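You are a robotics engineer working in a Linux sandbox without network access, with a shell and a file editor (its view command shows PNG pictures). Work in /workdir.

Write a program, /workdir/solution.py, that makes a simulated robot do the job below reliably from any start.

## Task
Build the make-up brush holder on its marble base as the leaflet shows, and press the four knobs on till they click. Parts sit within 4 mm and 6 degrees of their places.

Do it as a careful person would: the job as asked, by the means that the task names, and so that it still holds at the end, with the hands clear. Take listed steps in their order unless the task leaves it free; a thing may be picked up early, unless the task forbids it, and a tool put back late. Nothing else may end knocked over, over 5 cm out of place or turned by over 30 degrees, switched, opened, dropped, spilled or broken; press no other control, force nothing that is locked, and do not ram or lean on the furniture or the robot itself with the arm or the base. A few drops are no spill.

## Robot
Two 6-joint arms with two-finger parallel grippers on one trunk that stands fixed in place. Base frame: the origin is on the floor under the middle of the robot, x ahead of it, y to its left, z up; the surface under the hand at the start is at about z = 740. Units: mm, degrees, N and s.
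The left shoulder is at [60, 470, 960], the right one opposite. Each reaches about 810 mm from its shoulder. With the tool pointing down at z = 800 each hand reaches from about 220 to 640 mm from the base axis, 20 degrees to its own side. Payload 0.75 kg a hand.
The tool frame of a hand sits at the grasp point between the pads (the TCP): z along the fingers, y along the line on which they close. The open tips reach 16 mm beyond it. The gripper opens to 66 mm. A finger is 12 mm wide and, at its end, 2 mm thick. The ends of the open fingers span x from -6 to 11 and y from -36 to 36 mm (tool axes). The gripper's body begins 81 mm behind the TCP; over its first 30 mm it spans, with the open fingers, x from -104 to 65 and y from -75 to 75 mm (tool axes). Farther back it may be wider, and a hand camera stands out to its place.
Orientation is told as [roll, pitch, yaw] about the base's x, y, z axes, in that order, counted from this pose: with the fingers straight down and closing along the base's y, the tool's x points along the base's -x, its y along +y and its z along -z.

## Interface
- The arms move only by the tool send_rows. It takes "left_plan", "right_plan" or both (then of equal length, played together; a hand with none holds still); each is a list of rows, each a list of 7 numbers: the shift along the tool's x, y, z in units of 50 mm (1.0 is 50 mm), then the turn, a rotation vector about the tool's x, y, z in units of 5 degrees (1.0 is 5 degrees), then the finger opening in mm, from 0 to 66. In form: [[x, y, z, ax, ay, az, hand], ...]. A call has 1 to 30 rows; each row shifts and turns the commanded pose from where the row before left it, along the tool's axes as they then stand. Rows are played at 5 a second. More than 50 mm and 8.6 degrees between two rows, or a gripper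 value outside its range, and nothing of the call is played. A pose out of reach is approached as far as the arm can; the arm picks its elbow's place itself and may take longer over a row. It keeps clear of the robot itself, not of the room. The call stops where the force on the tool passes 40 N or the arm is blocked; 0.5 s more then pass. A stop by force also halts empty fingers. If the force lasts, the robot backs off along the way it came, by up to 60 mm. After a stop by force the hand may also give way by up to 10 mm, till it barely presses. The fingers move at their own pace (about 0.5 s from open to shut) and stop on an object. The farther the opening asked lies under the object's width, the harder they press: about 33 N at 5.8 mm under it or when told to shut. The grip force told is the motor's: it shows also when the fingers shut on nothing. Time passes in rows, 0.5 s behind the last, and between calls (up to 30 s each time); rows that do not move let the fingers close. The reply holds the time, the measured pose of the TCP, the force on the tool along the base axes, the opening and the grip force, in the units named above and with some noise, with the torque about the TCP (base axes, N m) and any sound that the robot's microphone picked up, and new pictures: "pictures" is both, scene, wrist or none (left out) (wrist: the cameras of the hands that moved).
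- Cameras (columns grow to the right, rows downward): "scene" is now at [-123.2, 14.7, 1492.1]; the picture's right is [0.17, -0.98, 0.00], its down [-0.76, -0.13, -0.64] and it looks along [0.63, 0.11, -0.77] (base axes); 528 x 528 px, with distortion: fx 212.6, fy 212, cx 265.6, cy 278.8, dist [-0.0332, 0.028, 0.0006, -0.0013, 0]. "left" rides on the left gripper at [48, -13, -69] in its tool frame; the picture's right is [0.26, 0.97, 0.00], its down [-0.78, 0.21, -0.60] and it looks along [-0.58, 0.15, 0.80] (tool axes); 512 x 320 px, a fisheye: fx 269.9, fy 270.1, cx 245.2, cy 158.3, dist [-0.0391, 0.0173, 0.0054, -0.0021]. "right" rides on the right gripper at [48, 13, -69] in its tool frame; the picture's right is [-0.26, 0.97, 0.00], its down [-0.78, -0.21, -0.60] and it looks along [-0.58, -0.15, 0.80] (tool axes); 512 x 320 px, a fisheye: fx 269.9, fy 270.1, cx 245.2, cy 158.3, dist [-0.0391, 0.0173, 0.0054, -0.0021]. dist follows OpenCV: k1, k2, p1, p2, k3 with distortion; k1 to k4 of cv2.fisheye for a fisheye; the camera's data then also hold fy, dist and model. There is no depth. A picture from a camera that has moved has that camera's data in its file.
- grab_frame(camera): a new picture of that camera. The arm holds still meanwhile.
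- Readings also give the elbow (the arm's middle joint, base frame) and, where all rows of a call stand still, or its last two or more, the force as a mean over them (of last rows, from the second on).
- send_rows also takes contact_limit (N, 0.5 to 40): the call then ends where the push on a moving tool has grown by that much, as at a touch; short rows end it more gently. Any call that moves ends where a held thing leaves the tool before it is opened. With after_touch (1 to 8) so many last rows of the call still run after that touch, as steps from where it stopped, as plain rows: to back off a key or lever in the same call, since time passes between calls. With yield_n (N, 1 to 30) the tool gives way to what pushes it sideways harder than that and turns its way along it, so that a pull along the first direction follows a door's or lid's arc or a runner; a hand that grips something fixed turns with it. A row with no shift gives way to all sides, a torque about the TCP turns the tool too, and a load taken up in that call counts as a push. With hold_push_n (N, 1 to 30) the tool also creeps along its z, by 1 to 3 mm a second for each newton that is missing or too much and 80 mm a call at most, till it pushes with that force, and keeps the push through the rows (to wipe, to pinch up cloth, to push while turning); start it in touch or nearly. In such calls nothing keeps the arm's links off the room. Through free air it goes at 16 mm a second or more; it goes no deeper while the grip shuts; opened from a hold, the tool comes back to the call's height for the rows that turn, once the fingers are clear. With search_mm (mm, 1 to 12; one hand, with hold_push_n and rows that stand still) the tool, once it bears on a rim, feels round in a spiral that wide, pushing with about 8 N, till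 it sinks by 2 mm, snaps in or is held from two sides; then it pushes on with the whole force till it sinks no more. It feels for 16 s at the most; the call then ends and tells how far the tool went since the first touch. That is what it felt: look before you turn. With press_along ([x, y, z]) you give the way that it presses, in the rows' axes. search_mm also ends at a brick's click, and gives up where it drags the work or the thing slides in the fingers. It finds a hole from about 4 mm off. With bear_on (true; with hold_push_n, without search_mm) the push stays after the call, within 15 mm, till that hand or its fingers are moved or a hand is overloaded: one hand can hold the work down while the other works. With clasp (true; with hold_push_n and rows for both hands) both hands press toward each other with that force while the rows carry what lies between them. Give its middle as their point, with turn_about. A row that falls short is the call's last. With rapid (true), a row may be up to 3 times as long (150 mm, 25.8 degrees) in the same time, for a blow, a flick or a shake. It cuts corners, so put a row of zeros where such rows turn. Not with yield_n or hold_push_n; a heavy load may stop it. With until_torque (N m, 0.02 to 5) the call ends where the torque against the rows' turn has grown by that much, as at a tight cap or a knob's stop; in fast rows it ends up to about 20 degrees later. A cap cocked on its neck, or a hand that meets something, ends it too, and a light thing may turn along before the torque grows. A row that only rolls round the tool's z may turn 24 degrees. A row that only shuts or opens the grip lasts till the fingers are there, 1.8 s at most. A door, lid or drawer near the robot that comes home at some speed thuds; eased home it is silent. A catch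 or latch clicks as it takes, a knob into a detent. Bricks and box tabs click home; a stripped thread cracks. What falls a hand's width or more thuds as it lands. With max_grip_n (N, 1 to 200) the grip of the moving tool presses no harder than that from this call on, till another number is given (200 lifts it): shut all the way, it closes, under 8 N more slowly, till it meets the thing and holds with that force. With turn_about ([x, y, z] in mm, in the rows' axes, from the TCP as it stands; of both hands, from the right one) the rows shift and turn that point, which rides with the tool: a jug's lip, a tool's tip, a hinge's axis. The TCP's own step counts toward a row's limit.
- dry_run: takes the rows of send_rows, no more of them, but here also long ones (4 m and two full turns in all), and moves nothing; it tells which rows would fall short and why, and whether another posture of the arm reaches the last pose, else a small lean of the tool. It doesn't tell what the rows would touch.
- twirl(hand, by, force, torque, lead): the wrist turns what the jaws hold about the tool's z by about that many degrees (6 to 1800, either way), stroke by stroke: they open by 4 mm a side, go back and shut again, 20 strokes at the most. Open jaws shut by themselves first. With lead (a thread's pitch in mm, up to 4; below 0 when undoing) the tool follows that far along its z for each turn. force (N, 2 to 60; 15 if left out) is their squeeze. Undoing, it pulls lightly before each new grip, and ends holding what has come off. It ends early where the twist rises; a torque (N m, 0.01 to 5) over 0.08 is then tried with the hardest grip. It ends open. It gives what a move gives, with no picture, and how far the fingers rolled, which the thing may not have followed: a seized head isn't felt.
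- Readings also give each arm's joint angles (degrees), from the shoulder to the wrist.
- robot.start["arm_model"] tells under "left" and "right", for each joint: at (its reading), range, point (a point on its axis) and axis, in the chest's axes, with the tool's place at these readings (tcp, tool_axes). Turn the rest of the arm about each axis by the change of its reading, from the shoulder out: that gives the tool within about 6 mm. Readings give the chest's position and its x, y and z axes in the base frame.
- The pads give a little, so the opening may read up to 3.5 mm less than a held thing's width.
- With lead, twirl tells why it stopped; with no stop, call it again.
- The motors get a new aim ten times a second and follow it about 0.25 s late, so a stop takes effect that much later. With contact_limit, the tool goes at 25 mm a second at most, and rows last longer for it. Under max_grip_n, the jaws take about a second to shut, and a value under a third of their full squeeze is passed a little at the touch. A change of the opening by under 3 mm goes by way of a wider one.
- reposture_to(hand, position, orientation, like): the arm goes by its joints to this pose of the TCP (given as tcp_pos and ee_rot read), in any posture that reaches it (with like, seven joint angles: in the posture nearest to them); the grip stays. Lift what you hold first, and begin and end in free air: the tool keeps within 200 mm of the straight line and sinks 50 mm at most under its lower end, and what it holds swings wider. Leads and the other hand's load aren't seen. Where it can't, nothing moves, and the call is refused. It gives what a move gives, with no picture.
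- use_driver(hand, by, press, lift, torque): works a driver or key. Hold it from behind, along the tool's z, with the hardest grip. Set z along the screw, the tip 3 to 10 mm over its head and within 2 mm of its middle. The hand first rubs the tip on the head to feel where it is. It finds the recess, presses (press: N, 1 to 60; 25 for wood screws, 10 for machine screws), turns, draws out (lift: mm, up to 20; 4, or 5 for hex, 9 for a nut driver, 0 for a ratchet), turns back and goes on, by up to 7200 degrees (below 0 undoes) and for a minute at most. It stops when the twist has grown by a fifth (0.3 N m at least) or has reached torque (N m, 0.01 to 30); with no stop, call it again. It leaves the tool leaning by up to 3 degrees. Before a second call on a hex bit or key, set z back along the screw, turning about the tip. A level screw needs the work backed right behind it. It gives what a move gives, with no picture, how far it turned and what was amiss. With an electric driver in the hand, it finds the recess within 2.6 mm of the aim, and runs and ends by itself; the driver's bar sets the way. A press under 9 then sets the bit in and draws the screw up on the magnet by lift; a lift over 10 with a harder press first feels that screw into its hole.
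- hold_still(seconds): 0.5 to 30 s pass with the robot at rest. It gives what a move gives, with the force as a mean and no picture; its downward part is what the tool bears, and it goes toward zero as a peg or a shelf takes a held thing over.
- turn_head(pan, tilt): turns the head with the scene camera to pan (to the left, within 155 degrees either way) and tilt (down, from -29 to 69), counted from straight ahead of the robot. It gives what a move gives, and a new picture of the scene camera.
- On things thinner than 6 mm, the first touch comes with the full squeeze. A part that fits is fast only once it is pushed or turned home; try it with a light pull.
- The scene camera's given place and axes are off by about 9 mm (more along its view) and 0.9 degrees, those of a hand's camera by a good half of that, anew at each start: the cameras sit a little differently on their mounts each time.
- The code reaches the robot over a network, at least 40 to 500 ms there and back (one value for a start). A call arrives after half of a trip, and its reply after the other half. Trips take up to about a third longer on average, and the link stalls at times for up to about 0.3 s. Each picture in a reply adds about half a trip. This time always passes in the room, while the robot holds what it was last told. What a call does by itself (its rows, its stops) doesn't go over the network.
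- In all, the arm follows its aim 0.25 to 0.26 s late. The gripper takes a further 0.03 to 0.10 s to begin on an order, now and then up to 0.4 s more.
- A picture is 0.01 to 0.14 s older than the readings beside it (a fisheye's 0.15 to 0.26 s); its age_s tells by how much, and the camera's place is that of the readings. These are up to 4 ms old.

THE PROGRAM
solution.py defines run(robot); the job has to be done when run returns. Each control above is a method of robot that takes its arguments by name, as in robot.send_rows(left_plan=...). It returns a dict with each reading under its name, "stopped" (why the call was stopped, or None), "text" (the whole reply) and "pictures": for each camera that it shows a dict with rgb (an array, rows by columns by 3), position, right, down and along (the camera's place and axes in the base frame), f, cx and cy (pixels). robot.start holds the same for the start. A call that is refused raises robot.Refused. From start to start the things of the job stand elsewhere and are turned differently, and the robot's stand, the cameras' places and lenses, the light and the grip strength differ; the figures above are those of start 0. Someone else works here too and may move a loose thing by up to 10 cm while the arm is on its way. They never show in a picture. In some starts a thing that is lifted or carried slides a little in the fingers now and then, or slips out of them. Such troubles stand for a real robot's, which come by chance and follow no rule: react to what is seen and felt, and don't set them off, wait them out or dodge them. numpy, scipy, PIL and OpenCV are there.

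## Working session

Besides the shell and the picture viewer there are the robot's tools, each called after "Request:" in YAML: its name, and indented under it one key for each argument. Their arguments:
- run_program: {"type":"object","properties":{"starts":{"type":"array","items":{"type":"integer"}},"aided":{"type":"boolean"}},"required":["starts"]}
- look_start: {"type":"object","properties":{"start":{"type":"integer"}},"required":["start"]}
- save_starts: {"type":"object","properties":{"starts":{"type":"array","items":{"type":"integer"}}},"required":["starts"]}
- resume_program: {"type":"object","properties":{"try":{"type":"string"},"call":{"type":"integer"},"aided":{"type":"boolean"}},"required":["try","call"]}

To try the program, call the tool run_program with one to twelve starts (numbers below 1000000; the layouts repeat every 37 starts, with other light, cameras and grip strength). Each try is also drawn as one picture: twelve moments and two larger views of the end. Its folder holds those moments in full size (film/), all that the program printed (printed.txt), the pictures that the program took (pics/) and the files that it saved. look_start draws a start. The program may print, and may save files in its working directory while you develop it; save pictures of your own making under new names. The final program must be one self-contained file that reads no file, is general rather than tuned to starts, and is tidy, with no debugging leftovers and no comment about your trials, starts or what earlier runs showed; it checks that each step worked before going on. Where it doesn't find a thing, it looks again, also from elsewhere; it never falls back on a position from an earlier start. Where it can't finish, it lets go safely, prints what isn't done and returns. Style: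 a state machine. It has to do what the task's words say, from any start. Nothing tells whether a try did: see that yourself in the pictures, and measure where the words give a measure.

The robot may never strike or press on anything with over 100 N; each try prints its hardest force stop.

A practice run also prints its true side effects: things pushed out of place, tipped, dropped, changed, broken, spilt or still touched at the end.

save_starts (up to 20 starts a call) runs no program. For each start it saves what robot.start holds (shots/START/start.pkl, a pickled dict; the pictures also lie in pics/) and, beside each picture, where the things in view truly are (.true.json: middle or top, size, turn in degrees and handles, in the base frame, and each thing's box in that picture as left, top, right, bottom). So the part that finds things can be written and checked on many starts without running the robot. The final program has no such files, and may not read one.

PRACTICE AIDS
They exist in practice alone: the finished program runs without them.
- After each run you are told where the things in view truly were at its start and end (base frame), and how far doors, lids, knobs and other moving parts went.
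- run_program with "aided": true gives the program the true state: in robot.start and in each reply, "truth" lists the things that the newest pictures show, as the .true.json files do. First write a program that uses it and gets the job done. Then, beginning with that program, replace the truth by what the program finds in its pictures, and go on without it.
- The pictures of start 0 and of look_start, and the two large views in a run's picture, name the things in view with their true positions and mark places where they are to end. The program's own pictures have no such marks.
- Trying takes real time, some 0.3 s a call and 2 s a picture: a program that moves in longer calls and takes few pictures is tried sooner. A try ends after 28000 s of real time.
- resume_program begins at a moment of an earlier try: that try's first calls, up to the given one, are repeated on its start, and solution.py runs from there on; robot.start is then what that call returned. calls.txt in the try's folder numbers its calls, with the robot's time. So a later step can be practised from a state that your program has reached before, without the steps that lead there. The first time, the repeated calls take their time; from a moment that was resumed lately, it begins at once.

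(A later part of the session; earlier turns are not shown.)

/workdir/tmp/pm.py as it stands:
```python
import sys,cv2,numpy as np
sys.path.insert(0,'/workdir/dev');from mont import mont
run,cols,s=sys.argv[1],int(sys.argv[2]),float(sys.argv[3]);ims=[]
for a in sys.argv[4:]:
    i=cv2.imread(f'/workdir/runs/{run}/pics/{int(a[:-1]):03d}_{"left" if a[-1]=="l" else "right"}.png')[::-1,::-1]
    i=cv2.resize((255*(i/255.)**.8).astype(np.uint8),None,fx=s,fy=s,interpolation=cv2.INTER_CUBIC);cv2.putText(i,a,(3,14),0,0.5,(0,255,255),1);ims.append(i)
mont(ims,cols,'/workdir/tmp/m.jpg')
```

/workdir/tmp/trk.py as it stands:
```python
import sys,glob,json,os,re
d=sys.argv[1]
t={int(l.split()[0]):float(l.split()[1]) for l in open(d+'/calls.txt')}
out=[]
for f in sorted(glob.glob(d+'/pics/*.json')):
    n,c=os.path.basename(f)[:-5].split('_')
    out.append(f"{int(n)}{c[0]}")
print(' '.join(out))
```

View /workdir/tmp/m.jpg

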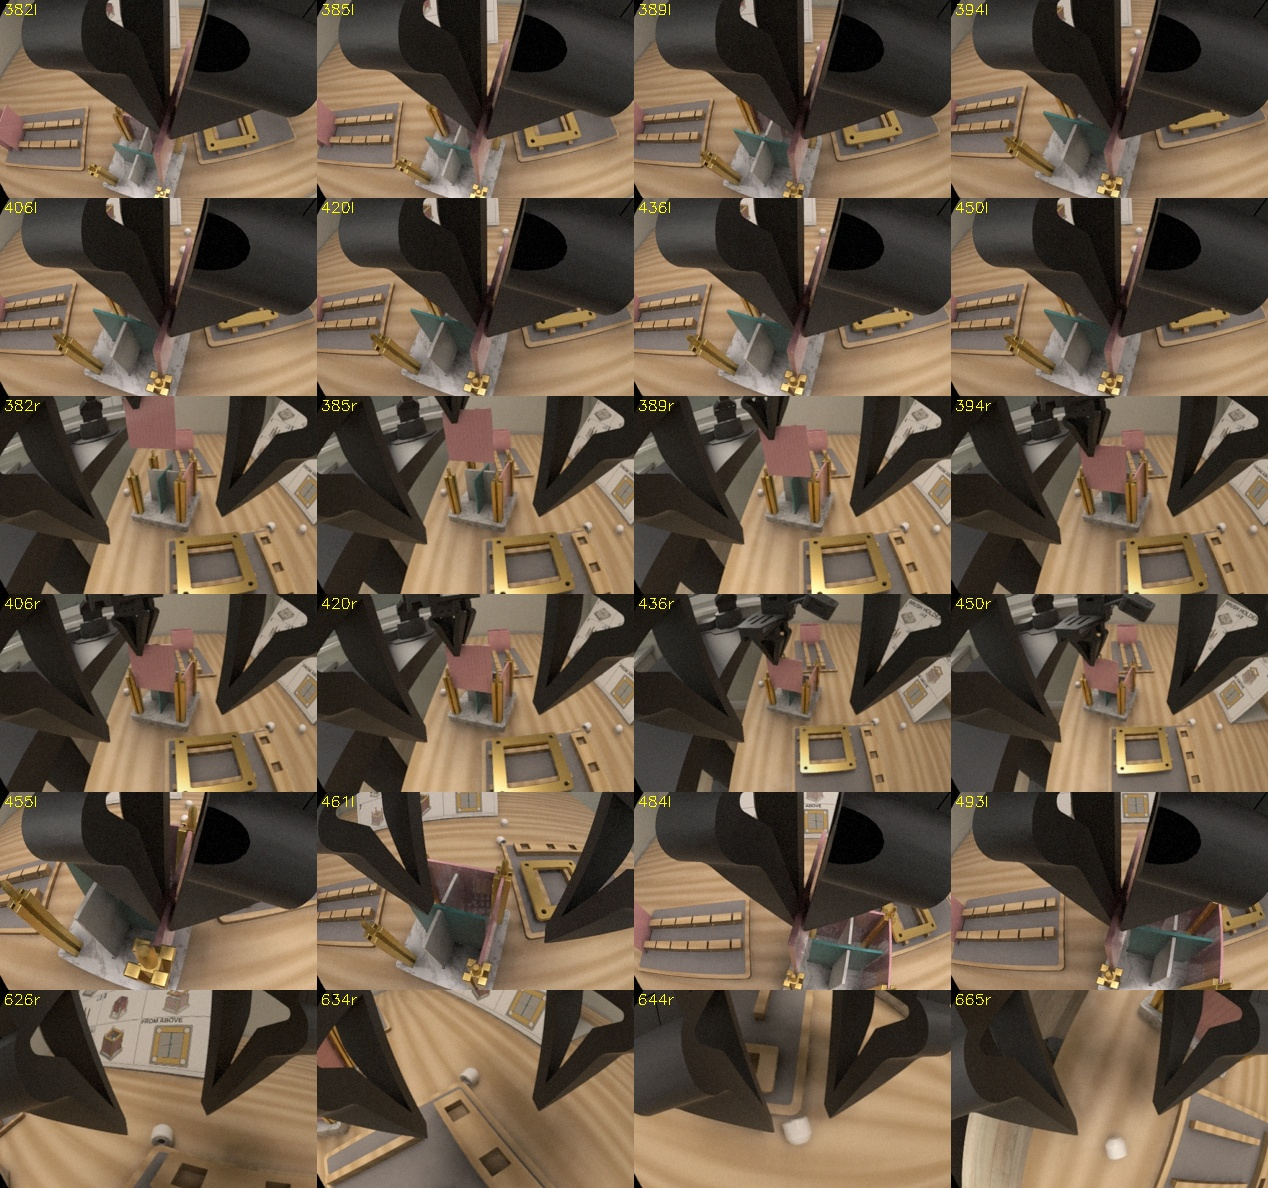

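Request:
run_program:
  starts: [1122,1123,1124,1125,1126,1127,1128,1129,1130,1131,1132,1133]

```text
start 1122: the program ran to its end; ended at 950 s after 619 calls; force stops 0; side effects: none; picture: runs/039_start1122/film.png
truly, at the start (base frame, mm): marble base middle [486.0, 68.0, 748.0], turned -98.0 degrees; pink pane middle [537.0, 418.0, 795.0], turned 0.0 degrees; pink pane middle [538.0, 378.0, 795.0], turned 0.0 degrees; pink pane middle [538.0, 338.0, 795.0], turned 0.0 degrees; pink pane middle [538.0, 298.0, 795.0], turned 0.0 degrees; white divider middle [539.0, 259.0, 793.0], turned 0.0 degrees; teal divider middle [539.0, 219.0, 793.0], turned 0.0 degrees; grooved post middle [585.0, -81.0, 808.0], turned -90.0 degrees; grooved post middle [585.0, -137.0, 808.0], turned -90.0 degrees; grooved post middle [585.0, -193.0, 808.0], turned -90.0 degrees; grooved post middle [585.0, -249.0, 808.0], turned -90.0 degrees; top frame middle [485.0, -110.0, 764.0], turned -90.0 degrees; pearl knob middle [329.0, 22.0, 749.0], turned -167.0 degrees; pearl knob middle [652.0, 74.0, 749.0], turned -82.0 degrees; pearl knob middle [383.0, -171.0, 749.0], turned 31.0 degrees; post board middle [513.0, -165.0, 751.0], turned -90.0 degrees
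truly, at the end (base frame, mm): marble base middle [367.0, 42.0, 748.0], turned -98.0 degrees; pink pane middle [373.0, 85.0, 799.0], turned -7.0 degrees; pink pane middle [323.0, 48.0, 799.0], turned -97.0 degrees; pink pane middle [411.0, 36.0, 799.0], turned -98.0 degrees; pink pane middle [362.0, -2.0, 799.0], turned -8.0 degrees; white divider middle [367.0, 42.0, 793.0], turned -98.0 degrees; teal divider middle [368.0, 42.0, 793.0], turned 172.0 degrees; grooved post middle [416.0, 80.0, 801.0], turned -8.0 degrees; grooved post middle [329.0, 91.0, 801.0], turned -7.0 degrees; grooved post middle [405.0, -7.0, 801.0], turned -8.0 degrees; grooved post middle [318.0, 4.0, 801.0], turned 82.0 degrees; top frame middle [367.0, 41.0, 844.0], turned -8.0 degrees; pearl knob middle [329.0, 91.0, 856.0], turned -133.0 degrees; pearl knob middle [416.0, 80.0, 856.0], turned -75.0 degrees; pearl knob middle [405.0, -7.0, 856.0], turned -170.0 degrees; pearl knob middle [318.0, 4.0, 856.0], turned 101.0 degrees
The holder is built.

start 1123: the program ran to its end; ended at 877 s after 611 calls; force stops 0; side effects: none; picture: runs/039_start1123/film.png
truly, at the start (base frame, mm): marble base middle [399.0, 74.0, 748.0], turned -116.0 degrees; pink pane middle [395.0, 413.0, 795.0], turned 12.0 degrees; pink pane middle [403.0, 374.0, 795.0], turned 12.0 degrees; pink pane middle [412.0, 335.0, 795.0], turned 12.0 degrees; pink pane middle [421.0, 296.0, 795.0], turned 12.0 degrees; white divider middle [429.0, 257.0, 793.0], turned 12.0 degrees; teal divider middle [438.0, 218.0, 793.0], turned 12.0 degrees; grooved post middle [535.0, -81.0, 808.0], turned -90.0 degrees; grooved post middle [535.0, -137.0, 808.0], turned -90.0 degrees;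 grooved post middle [535.0, -193.0, 808.0], turned -90.0 degrees; grooved post middle [535.0, -249.0, 808.0], turned -90.0 degrees; top frame middle [435.0, -110.0, 764.0], turned -90.0 degrees; pearl knob middle [683.0, -293.0, 749.0], turned 169.0 degrees; pearl knob middle [546.0, -42.0, 758.0], turned 145.0 degrees; pearl knob middle [296.0, -209.0, 749.0], turned -103.0 degrees; pearl knob middle [340.0, -246.0, 749.0], turned 106.0 degrees
truly, at the end (base frame, mm): marble base middle [373.0, 71.0, 748.0], turned -115.0 degrees; pink pane middle [334.0, 90.0, 799.0], turned -114.0 degrees; pink pane middle [392.0, 111.0, 799.0], turned -25.0 degrees; pink pane middle [355.0, 32.0, 799.0], turned -25.0 degrees; pink pane middle [413.0, 53.0, 799.0], turned -115.0 degrees; white divider middle [374.0, 71.0, 793.0], turned -25.0 degrees; teal divider middle [373.0, 71.0, 793.0], turned 65.0 degrees; grooved post middle [431.0, 93.0, 801.0], turned -24.0 degrees; grooved post middle [351.0, 130.0, 801.0], turned -24.0 degrees; grooved post middle [395.0, 13.0, 801.0], turned -25.0 degrees; grooved post middle [315.0, 50.0, 801.0], turned -25.0 degrees; top frame middle [373.0, 71.0, 844.0], turned -115.0 degrees; pearl knob middle [431.0, 93.0, 856.0], turned -145.0 degrees; pearl knob middle [315.0, 50.0, 856.0], turned 111.0 degrees; pearl knob middle [395.0, 13.0, 856.0], turned -117.0 degrees; pearl knob middle [351.0, 130.0, 856.0], turned 53.0 degrees
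The holder is built.

start 1124: the program ran to its end; ended at 963 s after 596 calls; force stops 0; side effects: none; picture: runs/039_start1124/film.png
truly, at the start (base frame, mm): marble base middle [535.0, 90.0, 748.0], turned -78.0 degrees; pink pane middle [484.0, 415.0, 795.0], turned 11.0 degrees; pink pane middle [491.0, 376.0, 795.0], turned 11.0 degrees; pink pane middle [498.0, 337.0, 795.0], turned 11.0 degrees; pink pane middle [506.0, 297.0, 795.0], turned 11.0 degrees; white divider middle [513.0, 258.0, 793.0], turned 11.0 degrees; teal divider middle [520.0, 219.0, 793.0], turned 11.0 degrees; grooved post middle [535.0, -81.0, 808.0], turned -90.0 degrees; grooved post middle [535.0, -137.0, 808.0], turned -90.0 degrees; grooved post middle [535.0, -193.0, 808.0], turned -90.0 degrees; grooved post middle [535.0, -249.0, 808.0], turned -90.0 degrees; top frame middle [435.0, -110.0, 764.0], turned -90.0 degrees; pearl knob middle [280.0, 105.0, 749.0], turned 157.0 degrees; pearl knob middle [510.0, -287.0, 758.0], turned -152.0 degrees; pearl knob middle [326.0, -265.0, 749.0], turned -8.0 degrees; post board middle [463.0, -165.0, 751.0], turned -90.0 degrees
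truly, at the end (base frame, mm): marble base middle [380.0, 55.0, 748.0], turned -103.0 degrees; pink pane middle [337.0, 65.0, 799.0], turned -103.0 degrees; pink pane middle [390.0, 97.0, 799.0], turned -13.0 degrees; pink pane middle [371.0, 12.0, 799.0], turned -14.0 degrees; pink pane middle [423.0, 45.0, 799.0], turned -102.0 degrees; white divider middle [380.0, 54.0, 793.0], turned -13.0 degrees; teal divider middle [380.0, 54.0, 793.0], turned 77.0 degrees; grooved post middle [432.0, 88.0, 801.0], turned -13.0 degrees; grooved post middle [346.0, 107.0, 801.0], turned -13.0 degrees; grooved post middle [413.0, 2.0, 801.0], turned -13.0 degrees; grooved post middle [327.0, 22.0, 801.0], turned -103.0 degrees; top frame middle [380.0, 54.0, 844.0], turned -103.0 degrees; pearl knob middle [413.0, 2.0, 856.0], turned -85.0 degrees; pearl knob middle [346.0, 107.0, 856.0], turned -175.0 degrees; pearl knob middle [327.0, 22.0, 856.0], turned -30.0 degrees; pearl knob middle [432.0, 87.0, 856.0], turned 110.0 degrees
The holder is built.

start 1125: the program ran to its end; ended at 1051 s after 591 calls; force stops 0; side effects: none; picture: runs/039_start1125/film.png
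truly, at the start (base frame, mm): marble base middle [459.0, 75.0, 748.0], turned -79.0 degrees; pink pane middle [426.0, 401.0, 795.0], turned 20.0 degrees; pink pane middle [439.0, 364.0, 795.0], turned 20.0 degrees; pink pane middle [453.0, 326.0, 795.0], turned 20.0 degrees; pink pane middle [467.0, 288.0, 795.0], turned 20.0 degrees; white divider middle [480.0, 251.0, 793.0], turned 20.0 degrees; teal divider middle [494.0, 213.0, 793.0], turned 20.0 degrees; grooved post middle [516.0, -78.0, 808.0], turned -89.0 degrees; grooved post middle [516.0, -133.0, 808.0], turned -89.0 degrees; grooved post middle [517.0, -189.0, 808.0], turned -89.0 degrees; grooved post middle [517.0, -245.0, 808.0], turned -89.0 degrees; top frame middle [416.0, -107.0, 764.0], turned -89.0 degrees; pearl knob middle [505.0, -357.0, 749.0], turned -1.0 degrees; pearl knob middle [291.0, -311.0, 749.0], turned 0.0 degrees; pearl knob middle [601.0, 77.0, 749.0], turned 161.0 degrees; pearl knob middle [631.0, -138.0, 749.0], turned 8.0 degrees
truly, at the end (base frame, mm): marble base middle [332.0, 44.0, 748.0], turned -77.0 degrees; pink pane middle [322.0, 87.0, 799.0], turned 13.0 degrees; pink pane middle [289.0, 34.0, 799.0], turned -77.0 degrees; pink pane middle [375.0, 54.0, 799.0], turned -77.0 degrees; pink pane middle [342.0, 1.0, 799.0], turned 13.0 degrees; white divider middle [331.0, 43.0, 793.0], turned -77.0 degrees; teal divider middle [332.0, 43.0, 793.0], turned -167.0 degrees; grooved post middle [365.0, 96.0, 801.0], turned 13.0 degrees; grooved post middle [279.0, 77.0, 801.0], turned 13.0 degrees; grooved post middle [384.0, 11.0, 801.0], turned -77.0 degrees; grooved post middle [298.0, -9.0, 801.0], turned -77.0 degrees; top frame middle [331.0, 43.0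, 844.0], turned 103.0 degrees; pearl knob middle [299.0, -9.0, 856.0], turned 52.0 degrees; pearl knob middle [279.0, 77.0, 856.0], turned -69.0 degrees; pearl knob middle [384.0, 11.0, 856.0], turned 94.0 degrees; pearl knob middle [365.0, 96.0, 856.0], turned 21.0 degrees
The holder is built.

start 1126: the program ran to its end; ended at 575 s after 274 calls; force stops 0; side effects: none; picture: runs/039_start1126/film.png
truly, at the start (base frame, mm): marble base middle [414.0, 182.0, 748.0], turned 54.0 degrees; pink pane middle [484.0, 516.0, 795.0], turned -10.0 degrees; pink pane middle [478.0, 477.0, 795.0], turned -10.0 degrees; pink pane middle [471.0, 437.0, 795.0], turned -10.0 degrees; pink pane middle [464.0, 398.0, 795.0], turned -10.0 degrees; white divider middle [457.0, 359.0, 793.0], turned -10.0 degrees; teal divider middle [450.0, 319.0, 793.0], turned -10.0 degrees; grooved post middle [507.0, 17.0, 808.0], turned -90.0 degrees; grooved post middle [507.0, -39.0, 808.0], turned -90.0 degrees; grooved post middle [507.0, -95.0, 808.0], turned -90.0 degrees; grooved post middle [508.0, -151.0, 808.0], turned -90.0 degrees; top frame middle [407.0, -13.0, 764.0], turned -90.0 degrees; pearl knob middle [552.0, 237.0, 749.0], turned 135.0 degrees; pearl knob middle [564.0, -4.0, 749.0], turned 148.0 degrees; pearl knob middle [294.0, 86.0, 749.0], turned 30.0 degrees; pearl knob middle [452.0, -231.0, 749.0], turned 152.0 degrees
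truly, at the end (base frame, mm): marble base middle [309.0, 138.0, 748.0], turned 82.0 degrees; pink pane middle [484.0, 516.0, 795.0], turned -10.0 degrees; pink pane middle [478.0, 477.0, 795.0], turned -10.0 degrees; pink pane middle [471.0, 437.0, 795.0], turned -10.0 degrees; pink pane middle [464.0, 398.0, 795.0], turned -10.0 degrees; white divider middle [309.0, 137.0, 793.0], turned -98.0 degrees; teal divider middle [309.0, 138.0, 793.0], turned 172.0 degrees; grooved post middle [346.0, 89.0, 801.0], turned 172.0 degrees; grooved post middle [259.0, 100.0, 801.0], turned 82.0 degrees; grooved post middle [358.0, 175.0, 801.0], turned -98.0 degrees; grooved post middle [508.0, -151.0, 808.0], turned -90.0 degrees; top frame middle [407.0, -13.0, 764.0], turned -90.0 degrees; pearl knob middle [552.0, 237.0, 749.0], turned 135.0 degrees; pearl knob middle [564.0, -4.0, 749.0], turned 148.0 degrees; pearl knob middle [287.0, -31.0, 749.0], turned -50.0 degrees; pearl knob middle [452.0, -231.0, 749.0], turned 152.0 degrees
Not done (the post or its seat is out of reach): post, pink pane, pink pane, pink pane, pink pane, top frame, knob, knob, knob, knob

start 1127: the program ran to its end; ended at 1285 s after 605 calls; force stops 0; side effects: none; picture: runs/039_start1127/film.png
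truly, at the start (base frame, mm): marble base middle [519.0, 119.0, 748.0], turned -71.0 degrees; pink pane middle [414.0, 461.0, 795.0], turned 11.0 degrees; pink pane middle [422.0, 422.0, 795.0], turned 11.0 degrees; pink pane middle [430.0, 383.0, 795.0], turned 11.0 degrees; pink pane middle [437.0, 343.0, 795.0], turned 11.0 degrees; white divider middle [445.0, 304.0, 793.0], turned 11.0 degrees; teal divider middle [453.0, 265.0, 793.0], turned 11.0 degrees; grooved post middle [429.0, -42.0, 808.0], turned -85.0 degrees; grooved post middle [433.0, -98.0, 808.0], turned -85.0 degrees; grooved post middle [438.0, -154.0, 808.0], turned -85.0 degrees; grooved post middle [443.0, -209.0, 808.0], turned -85.0 degrees; top frame middle [331.0, -79.0, 764.0], turned -85.0 degrees; pearl knob middle [361.0, 31.0, 749.0], turned -121.0 degrees; pearl knob middle [628.0, -212.0, 749.0], turned -155.0 degrees; pearl knob middle [573.0, -67.0, 749.0], turned 41.0 degrees; pearl knob middle [440.0, -337.0, 749.0], turned 139.0 degrees
truly, at the end (base frame, mm): marble base middle [275.0, 102.0, 748.0], turned -95.0 degrees; pink pane middle [279.0, 146.0, 799.0], turned -5.0 degrees; pink pane middle [232.0, 106.0, 799.0], turned -95.0 degrees; pink pane middle [319.0, 99.0, 799.0], turned -95.0 degrees; pink pane middle [272.0, 58.0, 799.0], turned -5.0 degrees; white divider middle [275.0, 102.0, 793.0], turned -95.0 degrees; teal divider middle [276.0, 102.0, 793.0], turned 175.0 degrees; grooved post middle [315.0, 55.0, 801.0], turned -95.0 degrees; grooved post middle [228.0, 62.0, 801.0], turned -95.0 degrees; grooved post middle [323.0, 142.0, 801.0], turned 175.0 degrees; grooved post middle [235.0, 150.0, 801.0], turned 175.0 degrees; top frame middle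 [275.0, 102.0, 844.0], turned -95.0 degrees; pearl knob middle [315.0, 55.0, 856.0], turned -91.0 degrees; pearl knob middle [235.0, 150.0, 856.0], turned -119.0 degrees; pearl knob middle [323.0, 142.0, 856.0], turned 98.0 degrees; pearl knob middle [228.0, 62.0, 856.0], turned 118.0 degrees
The holder is built.

start 1128: the program ran to its end; ended at 1005 s after 605 calls; force stops 0; side effects: none; picture: runs/039_start1128/film.png
truly, at the start (base frame, mm): marble base middle [557.0, 82.0, 748.0], turned 177.0 degrees; pink pane middle [440.0, 419.0, 795.0], turned -4.0 degrees; pink pane middle [437.0, 379.0, 795.0], turned -4.0 degrees; pink pane middle [435.0, 339.0, 795.0], turned -4.0 degrees; pink pane middle [432.0, 299.0, 795.0], turned -4.0 degrees; white divider middle [429.0, 259.0, 793.0], turned -4.0 degrees; teal divider middle [426.0, 219.0, 793.0], turned -4.0 degrees; grooved post middle [483.0, -70.0, 808.0], turned -83.0 degrees; grooved post middle [490.0, -126.0, 808.0], turned -83.0 degrees; grooved post middle [498.0, -181.0, 808.0], turned -83.0 degrees; grooved post middle [505.0, -237.0, 808.0], turned -83.0 degrees; top frame middle [388.0, -112.0, 764.0], turned -83.0 degrees; pearl knob middle [304.0, -336.0, 749.0], turned -169.0 degrees; pearl knob middle [457.0, -187.0, 758.0], turned 118.0 degrees; pearl knob middle [565.0, -439.0, 749.0], turned -27.0 degrees; pearl knob middle [393.0, -222.0, 758.0], turned 159.0 degrees
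truly, at the end (base frame, mm): marble base middle [265.0, 77.0, 748.0], turned 179.0 degrees; pink pane middle [265.0, 121.0, 798.0], turned 0.0 degrees; pink pane middle [220.0, 78.0, 797.0], turned -91.0 degrees; pink pane middle [308.0, 77.0, 799.0], turned -91.0 degrees; pink pane middle [263.0, 33.0, 798.0], turned -1.0 degrees; white divider middle [265.0, 77.0, 792.0], turned -91.0 degrees; teal divider middle [265.0, 77.0, 792.0], turned 179.0 degrees; grooved post middle [309.0, 120.0, 801.0], turned 0.0 degrees; grooved post middle [221.0, 121.0, 800.0], turned 0.0 degrees; grooved post middle [308.0, 32.0, 801.0], turned 90.0 degrees; grooved post middle [220.0, 33.0, 800.0], turned -90.0 degrees; top frame middle [263.0, 77.0, 843.0], turned 180.0 degrees; pearl knob middle [307.0, 32.0, 856.0], turned 170.0 degrees; pearl knob middle [220.0, 121.0, 855.0], turned -142.0 degrees; pearl knob middle [219.0, 33.0, 855.0], turned 54.0 degrees; pearl knob middle [308.0, 120.0, 856.0], turned -122.0 degrees
The holder is built.

start 1129: the program ran to its end; ended at 975 s after 548 calls; force stops 0; side effects: none; picture: runs/039_start1129/film.png
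truly, at the start (base frame, mm): marble base middle [320.0, 65.0, 748.0], turned 10.0 degrees; pink pane middle [455.0, 402.0, 795.0], turned -7.0 degrees; pink pane middle [451.0, 363.0, 795.0], turned -7.0 degrees; pink pane middle [446.0, 323.0, 795.0], turned -7.0 degrees; pink pane middle [441.0, 283.0, 795.0], turned -7.0 degrees; white divider middle [437.0, 244.0, 793.0], turned -7.0 degrees; teal divider middle [432.0, 204.0, 793.0], turned -7.0 degrees; grooved post middle [422.0, -76.0, 808.0], turned -75.0 degrees; grooved post middle [437.0, -130.0, 808.0], turned -75.0 degrees; grooved post middle [451.0, -184.0, 808.0], turned -75.0 degrees; grooved post middle [465.0, -238.0, 808.0], turned -75.0 degrees; top frame middle [333.0, -129.0, 764.0], turned -75.0 degrees; pearl knob middle [440.0, 39.0, 749.0], turned -118.0 degrees; pearl knob middle [317.0, -270.0, 758.0], turned -5.0 degrees; pearl knob middle [395.0, -47.0, 758.0], turned 177.0 degrees; pearl knob middle [517.0, -300.0, 749.0], turned 126.0 degrees
truly, at the end (base frame, mm): marble base middle [319.0, 64.0, 748.0], turned 11.0 degrees; pink pane middle [312.0, 107.0, 799.0], turned 11.0 degrees; pink pane middle [276.0, 57.0, 799.0], turned -79.0 degrees; pink pane middle [363.0, 72.0, 799.0], turned -80.0 degrees; pink pane middle [328.0, 21.0, 799.0], turned 10.0 degrees; white divider middle [319.0, 63.0, 793.0], turned -80.0 degrees; teal divider middle [320.0, 64.0, 793.0], turned -170.0 degrees; grooved post middle [371.0, 29.0, 801.0], turned -79.0 degrees; grooved post middle [355.0, 116.0, 801.0], turned -80.0 degrees; grooved post middle [268.0, 100.0, 801.0], turned 100.0 degrees; grooved post middle [284.0, 13.0, 801.0], turned -80.0 degrees; top frame middle [319.0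, 64.0, 844.0], turned 11.0 degrees; pearl knob middle [371.0, 29.0, 856.0], turned -107.0 degrees; pearl knob middle [355.0, 116.0, 856.0], turned 104.0 degrees; pearl knob middle [268.0, 100.0, 856.0], turned 128.0 degrees; pearl knob middle [284.0, 13.0, 856.0], turned 55.0 degrees
The holder is built.

start 1130: the program ran to its end; ended at 963 s after 593 calls; force stops 0; side effects: none; picture: runs/039_start1130/film.png
truly, at the start (base frame, mm): marble base middle [562.0, 60.0, 748.0], turned -24.0 degrees; pink pane middle [419.0, 416.0, 795.0], turned 14.0 degrees; pink pane middle [428.0, 377.0, 795.0], turned 14.0 degrees; pink pane middle [438.0, 339.0, 795.0], turned 14.0 degrees; pink pane middle [447.0, 300.0, 795.0], turned 14.0 degrees; white divider middle [457.0, 261.0, 793.0], turned 14.0 degrees; teal divider middle [466.0, 222.0, 793.0], turned 14.0 degrees; grooved post middle [535.0, -81.0, 808.0], turned -90.0 degrees; grooved post middle [535.0, -137.0, 808.0], turned -90.0 degrees; grooved post middle [535.0, -193.0, 808.0], turned -90.0 degrees; grooved post middle [535.0, -249.0, 808.0], turned -90.0 degrees; top frame middle [435.0, -110.0, 764.0], turned -90.0 degrees; pearl knob middle [677.0, -216.0, 749.0], turned 120.0 degrees; pearl knob middle [431.0, 78.0, 749.0], turned 169.0 degrees; pearl knob middle [327.0, -177.0, 749.0], turned -81.0 degrees; pearl knob middle [273.0, -52.0, 749.0], turned -27.0 degrees
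truly, at the end (base frame, mm): marble base middle [303.0, 83.0, 748.0], turned -7.0 degrees; pink pane middle [309.0, 127.0, 799.0], turned -7.0 degrees; pink pane middle [260.0, 88.0, 799.0], turned -97.0 degrees; pink pane middle [347.0, 78.0, 799.0], turned -96.0 degrees; pink pane middle [298.0, 39.0, 799.0], turned -7.0 degrees; white divider middle [303.0, 83.0, 793.0], turned -97.0 degrees; teal divider middle [303.0, 83.0, 793.0], turned 173.0 degrees; grooved post middle [352.0, 122.0, 801.0], turned -6.0 degrees; grooved post middle [265.0, 132.0, 801.0], turned -7.0 degrees; grooved post middle [342.0, 34.0, 801.0], turned -6.0 degrees; grooved post middle [255.0, 44.0, 801.0], turned -7.0 degrees; top frame middle [303.0, 83.0, 844.0], turned -7.0 degrees; pearl knob middle [255.0, 44.0, 856.0], turned 134.0 degrees; pearl knob middle [342.0, 34.0, 856.0], turned 65.0 degrees; pearl knob middle [352.0, 122.0, 856.0], turned 33.0 degrees; pearl knob middle [265.0, 132.0, 856.0], turned -92.0 degrees
The holder is built.

start 1131: the program ran to its end; ended at 1244 s after 680 calls; force stops 0; side effects: none; picture: runs/039_start1131/film.png
truly, at the start (base frame, mm): marble base middle [330.0, 115.0, 748.0], turned 105.0 degrees; pink pane middle [449.0, 470.0, 795.0], turned -7.0 degrees; pink pane middle [444.0, 430.0, 795.0], turned -7.0 degrees; pink pane middle [439.0, 390.0, 795.0], turned -7.0 degrees; pink pane middle [434.0, 351.0, 795.0], turned -7.0 degrees; white divider middle [429.0, 311.0, 793.0], turned -7.0 degrees; teal divider middle [424.0, 271.0, 793.0], turned -7.0 degrees; grooved post middle [485.0, -31.0, 808.0], turned -90.0 degrees; grooved post middle [485.0, -87.0, 808.0], turned -90.0 degrees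; grooved post middle [485.0, -143.0, 808.0], turned -90.0 degrees; grooved post middle [485.0, -199.0, 808.0], turned -90.0 degrees; top frame middle [385.0, -60.0, 764.0], turned -90.0 degrees; pearl knob middle [352.0, -277.0, 749.0], turned -154.0 degrees; pearl knob middle [349.0, -342.0, 749.0], turned -142.0 degrees; post board middle [413.0, -115.0, 751.0], turned -90.0 degrees; pane board middle [436.0, 369.0, 752.0], turned -97.0 degrees
truly, at the end (base frame, mm): marble base middle [296.0, 72.0, 748.0], turned 107.0 degrees; pink pane middle [283.0, 113.0, 799.0], turned 17.0 degrees; pink pane middle [253.0, 59.0, 799.0], turned -73.0 degrees; pink pane middle [338.0, 84.0, 799.0], turned -73.0 degrees; pink pane middle [309.0, 30.0, 799.0], turned 16.0 degrees; white divider middle [296.0, 71.0, 793.0], turned -73.0 degrees; teal divider middle [297.0, 71.0, 793.0], turned -163.0 degrees; grooved post middle [325.0, 127.0, 801.0], turned 17.0 degrees; grooved post middle [241.0, 101.0, 801.0], turned 17.0 degrees; grooved post middle [351.0, 42.0, 801.0], turned -73.0 degrees; grooved post middle [267.0, 17.0, 801.0], turned 17.0 degrees; top frame middle [295.0, 71.0, 844.0], turned 17.0 degrees; pearl knob middle [267.0, 17.0, 856.0], turned -88.0 degrees; pearl knob middle [325.0, 126.0, 856.0], turned 111.0 degrees; pearl knob middle [351.0, 42.0, 856.0], turned 7.0 degrees; pearl knob middle [241.0, 101.0, 856.0], turned 25.0 degrees
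The holder is built.

start 1132: the program ran to its end; ended at 1005 s after 668 calls; force stops 0; side effects: none; picture: runs/039_start1132/film.png
truly, at the start (base frame, mm): marble base middle [489.0, 58.0, 748.0], turned -76.0 degrees; pink pane middle [410.0, 406.0, 795.0], turned 3.0 degrees; pink pane middle [412.0, 366.0, 795.0], turned 3.0 degrees; pink pane middle [414.0, 326.0, 795.0], turned 3.0 degrees; pink pane middle [416.0, 286.0, 795.0], turned 3.0 degrees; white divider middle [419.0, 246.0, 793.0], turned 3.0 degrees; teal divider middle [421.0, 206.0, 793.0], turned 3.0 degrees; grooved post middle [535.0, -81.0, 808.0], turned -90.0 degrees; grooved post middle [535.0, -137.0, 808.0], turned -90.0 degrees; grooved post middle [535.0, -193.0, 808.0], turned -90.0 degrees; grooved post middle [535.0, -249.0, 808.0], turned -90.0 degrees; top frame middle [435.0, -110.0, 764.0], turned -90.0 degrees; pearl knob middle [705.0, -287.0, 749.0], turned 21.0 degrees; pearl knob middle [374.0, 41.0, 749.0], turned 16.0 degrees; pearl knob middle [303.0, 4.0, 749.0], turned -133.0 degrees; pearl knob middle [670.0, -200.0, 749.0], turned -73.0 degrees
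truly, at the end (base frame, mm): marble base middle [382.0, 73.0, 748.0], turned -118.0 degrees; pink pane middle [344.0, 95.0, 799.0], turned -118.0 degrees; pink pane middle [403.0, 112.0, 799.0], turned -29.0 degrees; pink pane middle [361.0, 35.0, 799.0], turned -29.0 degrees; pink pane middle [421.0, 53.0, 799.0], turned -118.0 degrees; white divider middle [383.0, 73.0, 793.0], turned -28.0 degrees; teal divider middle [382.0, 73.0, 793.0], turned 62.0 degrees; grooved post middle [442.0, 91.0, 801.0], turned -28.0 degrees; grooved post middle [364.0, 133.0, 801.0], turned -28.0 degrees; grooved post middle [400.0, 14.0, 801.0], turned -28.0 degrees; grooved post middle [323.0, 55.0, 801.0], turned -118.0 degrees; top frame middle [382.0, 73.0, 844.0], turned -118.0 degrees; pearl knob middle [323.0, 55.0, 856.0], turned 23.0 degrees; pearl knob middle [400.0, 14.0, 856.0], turned -23.0 degrees; pearl knob middle [364.0, 133.0, 856.0], turned -172.0 degrees; pearl knob middle [442.0, 91.0, 856.0], turned -32.0 degrees
The holder is built.

start 1133: the program ran to its end; ended at 877 s after 600 calls; force stops 0; side effects: none; picture: runs/039_start1133/film.png
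truly, at the start (base frame, mm): marble base middle [430.0, 106.0, 748.0], turned -118.0 degrees; pink pane middle [430.0, 458.0, 795.0], turned -6.0 degrees; pink pane middle [425.0, 419.0, 795.0], turned -6.0 degrees; pink pane middle [421.0, 379.0, 795.0], turned -6.0 degrees; pink pane middle [416.0, 339.0, 795.0], turned -6.0 degrees; white divider middle [412.0, 300.0, 793.0], turned -6.0 degrees; teal divider middle [408.0, 260.0, 793.0], turned -6.0 degrees; grooved post middle [538.0, -44.0, 808.0], turned -92.0 degrees; grooved post middle [535.0, -100.0, 808.0], turned -92.0 degrees; grooved post middle [533.0, -156.0, 808.0], turned -92.0 degrees; grooved post middle [531.0, -212.0, 808.0], turned -92.0 degrees; top frame middle [437.0, -70.0, 764.0], turned -92.0 degrees; pearl knob middle [442.0, -249.0, 758.0], turned -40.0 degrees; pearl knob middle [695.0, -200.0, 749.0], turned -94.0 degrees; pearl knob middle [272.0, 29.0, 749.0], turned -104.0 degrees; pane board middle [418.0, 358.0, 752.0], turned -96.0 degrees
truly, at the end (base frame, mm): marble base middle [303.0, 90.0, 748.0], turned -116.0 degrees; pink pane middle [264.0, 109.0, 799.0], turned -116.0 degrees; pink pane middle [323.0, 129.0, 799.0], turned -26.0 degrees; pink pane middle [284.0, 50.0, 799.0], turned -27.0 degrees; pink pane middle [343.0, 71.0, 799.0], turned -116.0 degrees; white divider middle [304.0, 90.0, 793.0], turned -26.0 degrees; teal divider middle [303.0, 90.0, 793.0], turned 64.0 degrees; grooved post middle [283.0, 149.0, 801.0], turned -26.0 degrees; grooved post middle [362.0, 110.0, 801.0], turned -26.0 degrees; grooved post middle [244.0, 70.0, 801.0], turned -26.0 degrees; grooved post middle [324.0, 31.0, 801.0], turned -116.0 degrees; top frame middle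 [303.0, 90.0, 844.0], turned -26.0 degrees; pearl knob middle [324.0, 31.0, 856.0], turned 91.0 degrees; pearl knob middle [362.0, 110.0, 856.0], turned -37.0 degrees; pearl knob middle [283.0, 149.0, 856.0], turned -70.0 degrees; pearl knob middle [244.0, 70.0, 856.0], turned -118.0 degrees
The holder is built.
```

View /workdir/runs/039_start1128/film.png

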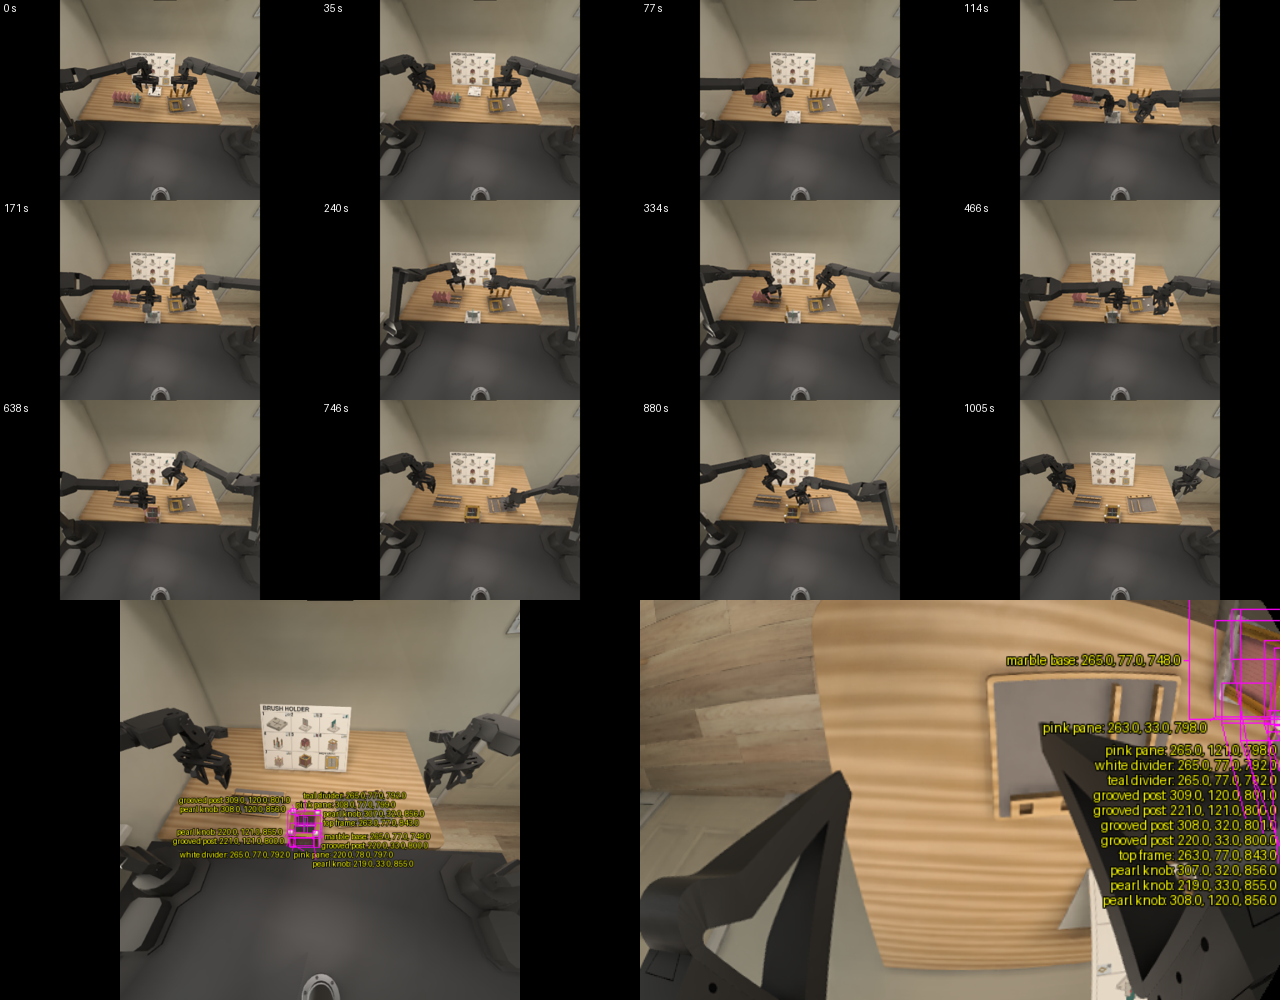

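```bash
cd /workdir; cat tmp/ck.py; cat tmp/dbg.py; ls runs/039_start1128/film; python tmp/trk.py runs/039_start1126; tail -12 runs/039_start1126/calls.txt
```

```text
import sys,os,glob,pickle;sys.path.insert(0,'/workdir')
os.chdir('/workdir/tmp')
import solution as S
from solution import *
class Fake:
    Refused=type('Refused',(Exception,),{})
    def dry_run(self,**k):return {'text':'every row is in reach'}
S.ROBOT[0]=Fake()
def load(run,n):
    fs=sorted(glob.glob(f'/workdir/runs/{run}/ck_*.pkl'));f=[f for f in fs if int(f[-8:-4])<=n][-1]
    b,name=S.restore(f);print(f[-11:],name);return b
import json
def replay(b,run,n):
    """sets the hands' readings to those of call n and returns views of that call's pictures"""
    L={e['n']:e for e in pickle.load(open(f'/workdir/runs/{run}/log.pkl','rb'))}
    for h in b.rig.hands:h.read(L[n]['reply'])
    vs=[];num=sorted({int(os.path.basename(f).split('_')[0]) for f in glob.glob(f'/workdir/runs/{run}/pics/*.png')})[1:]
    n=num[[k for k in L if L[k]['args'].get('pictures')=='wrist'].index(n)]
    for h in b.rig.hands:
        p=f'/workdir/runs/{run}/pics/{n:03d}_{h.side}'
        if os.path.exists(p+'.png'):
            pic=json.load(open(p+'.json'));pic['rgb']=cv2.imread(p+'.png')[...,::-1].copy()
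            v=View(pic,h.camera,b.rig.obstacles(),b.rig.hulls(h));v.nv=900+len(vs);v.who=h.side[0];v.fitted=[];vs.append(v)
    return vs
def zoom(v,body,name,half=40,s=10):
    c=v.pixels(apply(body.pose(),body.shape.cloud().mean(0)));x0,y0=(c-half).astype(int)
    im=np.pad(v.pic['rgb'][...,::-1],((half*2,)*2,(half*2,)*2,(0,0)))[y0+2*half:y0+4*half,x0+2*half:x0+4*half]
    im=cv2.resize(im.copy(),None,fx=s,fy=s,interpolation=cv2.INTER_CUBIC)
    m,share,sl=v.edges([body]);off,mer=v.peaks(m,4,body.shape.faint);uv,n=m[:,:2],m[:,2:4]
    for p,nn,o,m in zip(uv,n,off,mer):
        P=lambda q:tuple(int(a) for a in (q-(x0,y0)+.5)*s)
        cv2.circle(im,P(p),2,(0,255,0),-1)
        for oo,mm in zip(o,m):
            if mm>0.15:cv2.circle(im,P(p+nn*oo),2,(0,0,255) if mm>.5 else (255,0,0),-1)
    cv2.imwrite(name,(255*(im[::-1,::-1]/255.)**.75).astype(np.uint8))
import pickle,time,sys,types,io,os,traceback
np.set_printoptions(precision=1,suppress=True,linewidth=200)
LOG=[];ROBOT=[None];CALL0=[0];DRY=[0];NV=[0]
_F=open('log.txt','w')
def note(*a):print(*a,file=_F,flush=True)
def ncall():return CALL0[0]+len(LOG)+DRY[0]
def now():return '[%d %.0fs]'%(ncall(),LOG[-1]['reply']['t'] if LOG else 0)
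_call=Rig.call
def _logged(self,name,**a):
    r=_call(self,name,**a)
    LOG.append(dict(n=ncall()+1,name=name,args=a,reply={k:v for k,v in r.items() if k!='pictures'},aim={h.side:h.aim for h in self.hands},pose={h.side:h.pose() for h in self.hands}))
    if r.get('heard') or r['stopped']:note(now(),'HEARD',r.get('heard'),'STOP',r['stopped'])
    for h in self.hands:
        if h.load and r[h.side+'_gripper_force']<12:note(now(),'WEAK',h.load.name,r[h.side+'_gripper_force'],h.width,h.pose()[:3,3])
    return r
Rig.call=_logged
class _P(pickle.Pickler):
    def persistent_id(self,o):
        if o is ROBOT[0]:return 'robot'
        if isinstance(o,type) and o.__module__==__name__:return 'c:'+o.__name__
        if isinstance(o,Kind):return 'c:'+[k for k in('BASE','WHITE','TEAL','POST','PANE','FRAME','KNOB') if globals()[k] is o][0]
        if isinstance(o,BaseException):return 's:'+str(o)
class _U(pickle.Unpickler):
    def persistent_load(self,i):return ROBOT[0] if i=='robot' else i[2:] if i[0]=='s' else globals()[i[2:]]
def checkpoint(obj,name):
    _P(open('ck_%04d.pkl'%ncall(),'wb')).dump((obj,name,ncall(),NV[0]))
def restore(path):
    obj,name,CALL0[0],NV[0]=_U(open(path,'rb')).load();return obj,name
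_can=Hand.can_play
def _cp(self,a):
    DRY[0]+=1;ok=_can(self,a)
    if not ok:note('  dry run refused',self.side,self.chain.forward(a[-1])[:3,3])
    return ok
Hand.can_play=_cp
def variant(tag):
    os.makedirs('/tmp/var',exist_ok=True)
    for k in range(99):
        try:os.mkdir('/tmp/var/%s_%d'%(tag,k));return k
        except FileExistsError:pass
def draw(view,s=2):
    im=cv2.resize(view.pic['rgb'][...,::-1].copy(),None,fx=s,fy=s,interpolation=cv2.INTER_CUBIC)
    if view.fitted:
        uv,share,sl=view.edges(view.fitted);uv=uv[:,:2]
        for p,sh in zip(uv,share):cv2.circle(im,tuple(int(v) for v in ((p+.5)*s-.5)*16),10,(0,255,0) if sh>0.04 else (255,128,0),-1,cv2.LINE_AA,4)
    cv2.imwrite('v%03d.jpg'%view.nv,im[::-1,::-1])
_look=Rig.look
def _llook(self,*hands):
    vs=_look(self,*hands)
    for v,h in zip(vs,hands):v.nv=NV[0];NV[0]+=1;v.who=h.side[0];v.fitted=[];draw(v)
    return vs
Rig.look=_llook
FITS=[];SEEN=[];CAL=[]
_fit=View.fit
def _lfit(self,bodies,*a,**k):
    ok=_fit(self,bodies,*a,**k)
    if bodies[0].name=='tool':CAL.append(self.support);return ok
    self.fitted+=[b for b in bodies if b not in self.fitted]
    FITS.append('%s%s%.2f/%d'%(self.who,':' if ok else '!',self.support,self.exposed));return ok
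View.fit=_lfit
_confirm=confirm
def confirm(views,body,*a,**k):
    FITS.clear();r=_confirm(views,body,*a,**k)
    SEEN.append('%s %s %s;'%(body.name.split()[0][:5],{1:'',False:'ABSENT',None:'hid'}.get(r,'#%s'%r),' '.join(FITS[:45 if len(views)>2 else 6])));SEEN[0]=SEEN[0] if SEEN[0][0]=='v' else 'v%d '%views[0].nv+SEEN[0]
    for v in views:draw(v)
    return r
def flush():
    if SEEN:note('      ',*SEEN);SEEN.clear()
_locate=locate
def locate(c,body,*a,**k):
    FITS.clear();r=_locate(c,body,*a,**k);draw(c.view);flush();note('   locate v%d'%c.view.nv,body.name,r,*FITS,*((body.place(),round(yaw_of(body.pose()))) if r else ()));return r
_realign=realign
def realign(view,base):
    ch=view.camera.parent.parent;p=ch.pose()[:3,3].copy();n=len(SEEN);FITS.clear();_realign(view,base)
    if len(SEEN)>n:flush();note(now(),'REALIGN',view.who,'moved',ch.pose()[:3,3]-p,'%.2f'%(view.matched/max(view.exposed,1)))
    else:SEEN.append('all '+FITS[0]+';')
def foff(f,p=(0,0,0)):return np.r_[apply(f.pose(),p)-p,turn_of(f.pose()[:3,:3])].round(1)
def logged(cls,name,after):
    old=getattr(cls,name)
    def new(self,*a,**k):
        r=old(self,*a,**k);flush();note(now(),name,*after(self,r,a));return r
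    setattr(cls,name,new)
def spread(b,o):
    A=adjoint(inverse(b.pose()))@(b.slope()-o.slope());return np.sqrt(np.maximum(np.diag(A@b.belief.cov@A.T),0))
for _n in('look','hover','press','trace'):logged(Fitter,_n,lambda f,r,a,n=_n:(foff(f),)+((spread(f.part,f.base)[:3],*[twist_of(inverse(m.seat)@m.local) for m in f.mates[:2]]) if n=='look' else ()))
logged(Rig,'calibrate',lambda r,_,a:(a[0].side,a[0].calibrated,(inverse(Hand.MOUNTS[a[0].side])@a[0].camera.local)[:3,3],sorted(np.reshape(CAL[-27:],(9,3)).mean(1).round(2).tolist())[::-2]))
logged(Build,'note_knobs',lambda b,r,a:[k.place()[:2].round() for k in b.loose(KNOB)])
logged(Build,'slide_base',lambda b,r,a:(a[0].side,'goal',a[2][:2,3],round(yaw_of(a[2]))))
logged(Build,'restage',lambda b,r,a:(a[0].name,a[0].place(),round(lean_of(a[0].pose()))))
logged(Build,'study',lambda b,r,a:(b.part.placed,b.part.centre(),'lean',round(lean_of(b.part.pose())),round(bearing(b.part.pose()[:3,2]))))
logged(Hunt,'find',lambda h,r,a:(h.part.name,r,h.part.centre(),h.part.pose()[:3,2].round(2).tolist()))
_pick=pick
def pick(hand,part,g):
    note(now(),'pick',part.name,hand.side,part.place(),'lean',round(lean_of(part.pose())),'tilt',round(lean_of(g@frame(R=DOWN))));_pick(hand,part,g);flush()
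def wrap_state(name):
    old=getattr(Build,name)
    def new(self):
        flush();note(now(),'==',name,*([self.fitter.kind.name,self.fitter.attempts] if name in('seat','release') else []))
        if name in('fetch','carry','recover','place_base','search'):checkpoint(self,name)
        try:r=old(self)
        except Exception as e:flush();note(now(),'TROUBLE',repr(e));raise
        if name=='check':flush();note('   left at',twist_of(inverse(self.part.seat)@self.part.local))
        return r
    setattr(Build,name,new)
for _n in STATES if 'STATES' in globals() else ('wake','survey','place_base','fetch','carry','seat','release','check','recover','search','study','press_again','shove','carry_on','change_view','give_up','finish','rescue'):
    if hasattr(Build,_n):wrap_state(_n)
RESUME=None
def run(robot):
    ROBOT[0]=robot
    try:
        if RESUME:
            b,name=restore(RESUME);b.wake=getattr(b,name)
            for h in b.rig.hands:h.read(robot.start)
        else:b=Build(robot)
        b.run()
    except Exception:flush();note(traceback.format_exc()[-900:]);print('CRASH')
    finally:pickle.dump(LOG,open('log.pkl','wb'));note(now(),'END cpu %.0f'%time.process_time())
00_0s.png
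01_35s.png
02_77s.png
03_114s.png
04_171s.png
05_240s.png
06_334s.png
07_466s.png
08_638s.png
09_746s.png
10_880s.png
11_1005s.png
0l 0r 0s 7l 9l 11l 13l 16l 24r 26r 28r 30r 33r 38l 40l 59l 61l 74l 78r 84l 88l 90l 101l 101r 105l 105r 115l 115r 123l 123r 126l 129l 140l 140r 143l 143r 145l 145r 152l 152r 155l 155r 166l 166r 172l 172r 175l 177l 186l 186r 196l 196r 202l 202r 205l 207l 222l 222r 233l 233r 238l 238r 245r 248r 252r 255l 257l 266l 266r 277l 277r 282l 282r 291r 294r 297r 298r 302r 305r 306r 310r 313r
263 499.0 s send_rows
264 529.7 s send_rows
265 530.0 s dry_run
266 533.8 s send_rows
267 534.5 s send_rows
268 534.8 s dry_run
269 538.4 s send_rows
270 539.1 s send_rows
271 569.2 s dry_run
272 570.2 s send_rows
273 570.2 s dry_run
274 574.8 s send_rows
```

```bash
cd /workdir && python tmp/trk.py runs/039_start1128 | cut -c1-400; python tmp/trk.py runs/039_start1128 | rev | cut -c1-200 | rev
```

```text
0l 0r 0s 7l 9l 12l 13l 17l 24r 26r 29r 30r 34r 39l 41l 59l 62l 65l 75l 75r 79l 79r 89l 89r 96l 96r 100l 102l 114l 114r 117l 117r 120l 120r 127l 127r 129l 129r 143l 143r 149l 149r 156r 159r 162r 164r 175l 175r 188l 188r 198l 198r 203l 203r 207r 209r 219l 219r 231l 231r 236l 236r 241r 243r 255l 255r 270l 270r 275l 275r 278r 280r 291l 291r 301l 301r 306l 306r 309l 311l 320l 320r 323l 323r 328l 328r 3bash: rev: command not found
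bash: rev: command not found
Exception ignored on flushing sys.stdout:
BrokenPipeError: [Errno 32] Broken pipe
```

```bash
cd /workdir && python tmp/pm.py 039_start1128 3 0.83 17l 34r 59l 62l 65l 75r 175l 219l 255l; python tmp/trk.py runs/039_start1128 | tail -c 200
```

```text
535l 535r 540l 540r 544r 548r 551r 553r 567l 567r 572l 572r 577l 577r 582l 582r 585r 587r 597l 597r 599l 599r 603l 603r 608l 608r 611r 616r 619r 624r 627r 629r 641l 641r 645l 645r 651l 651r 656l 656r
```

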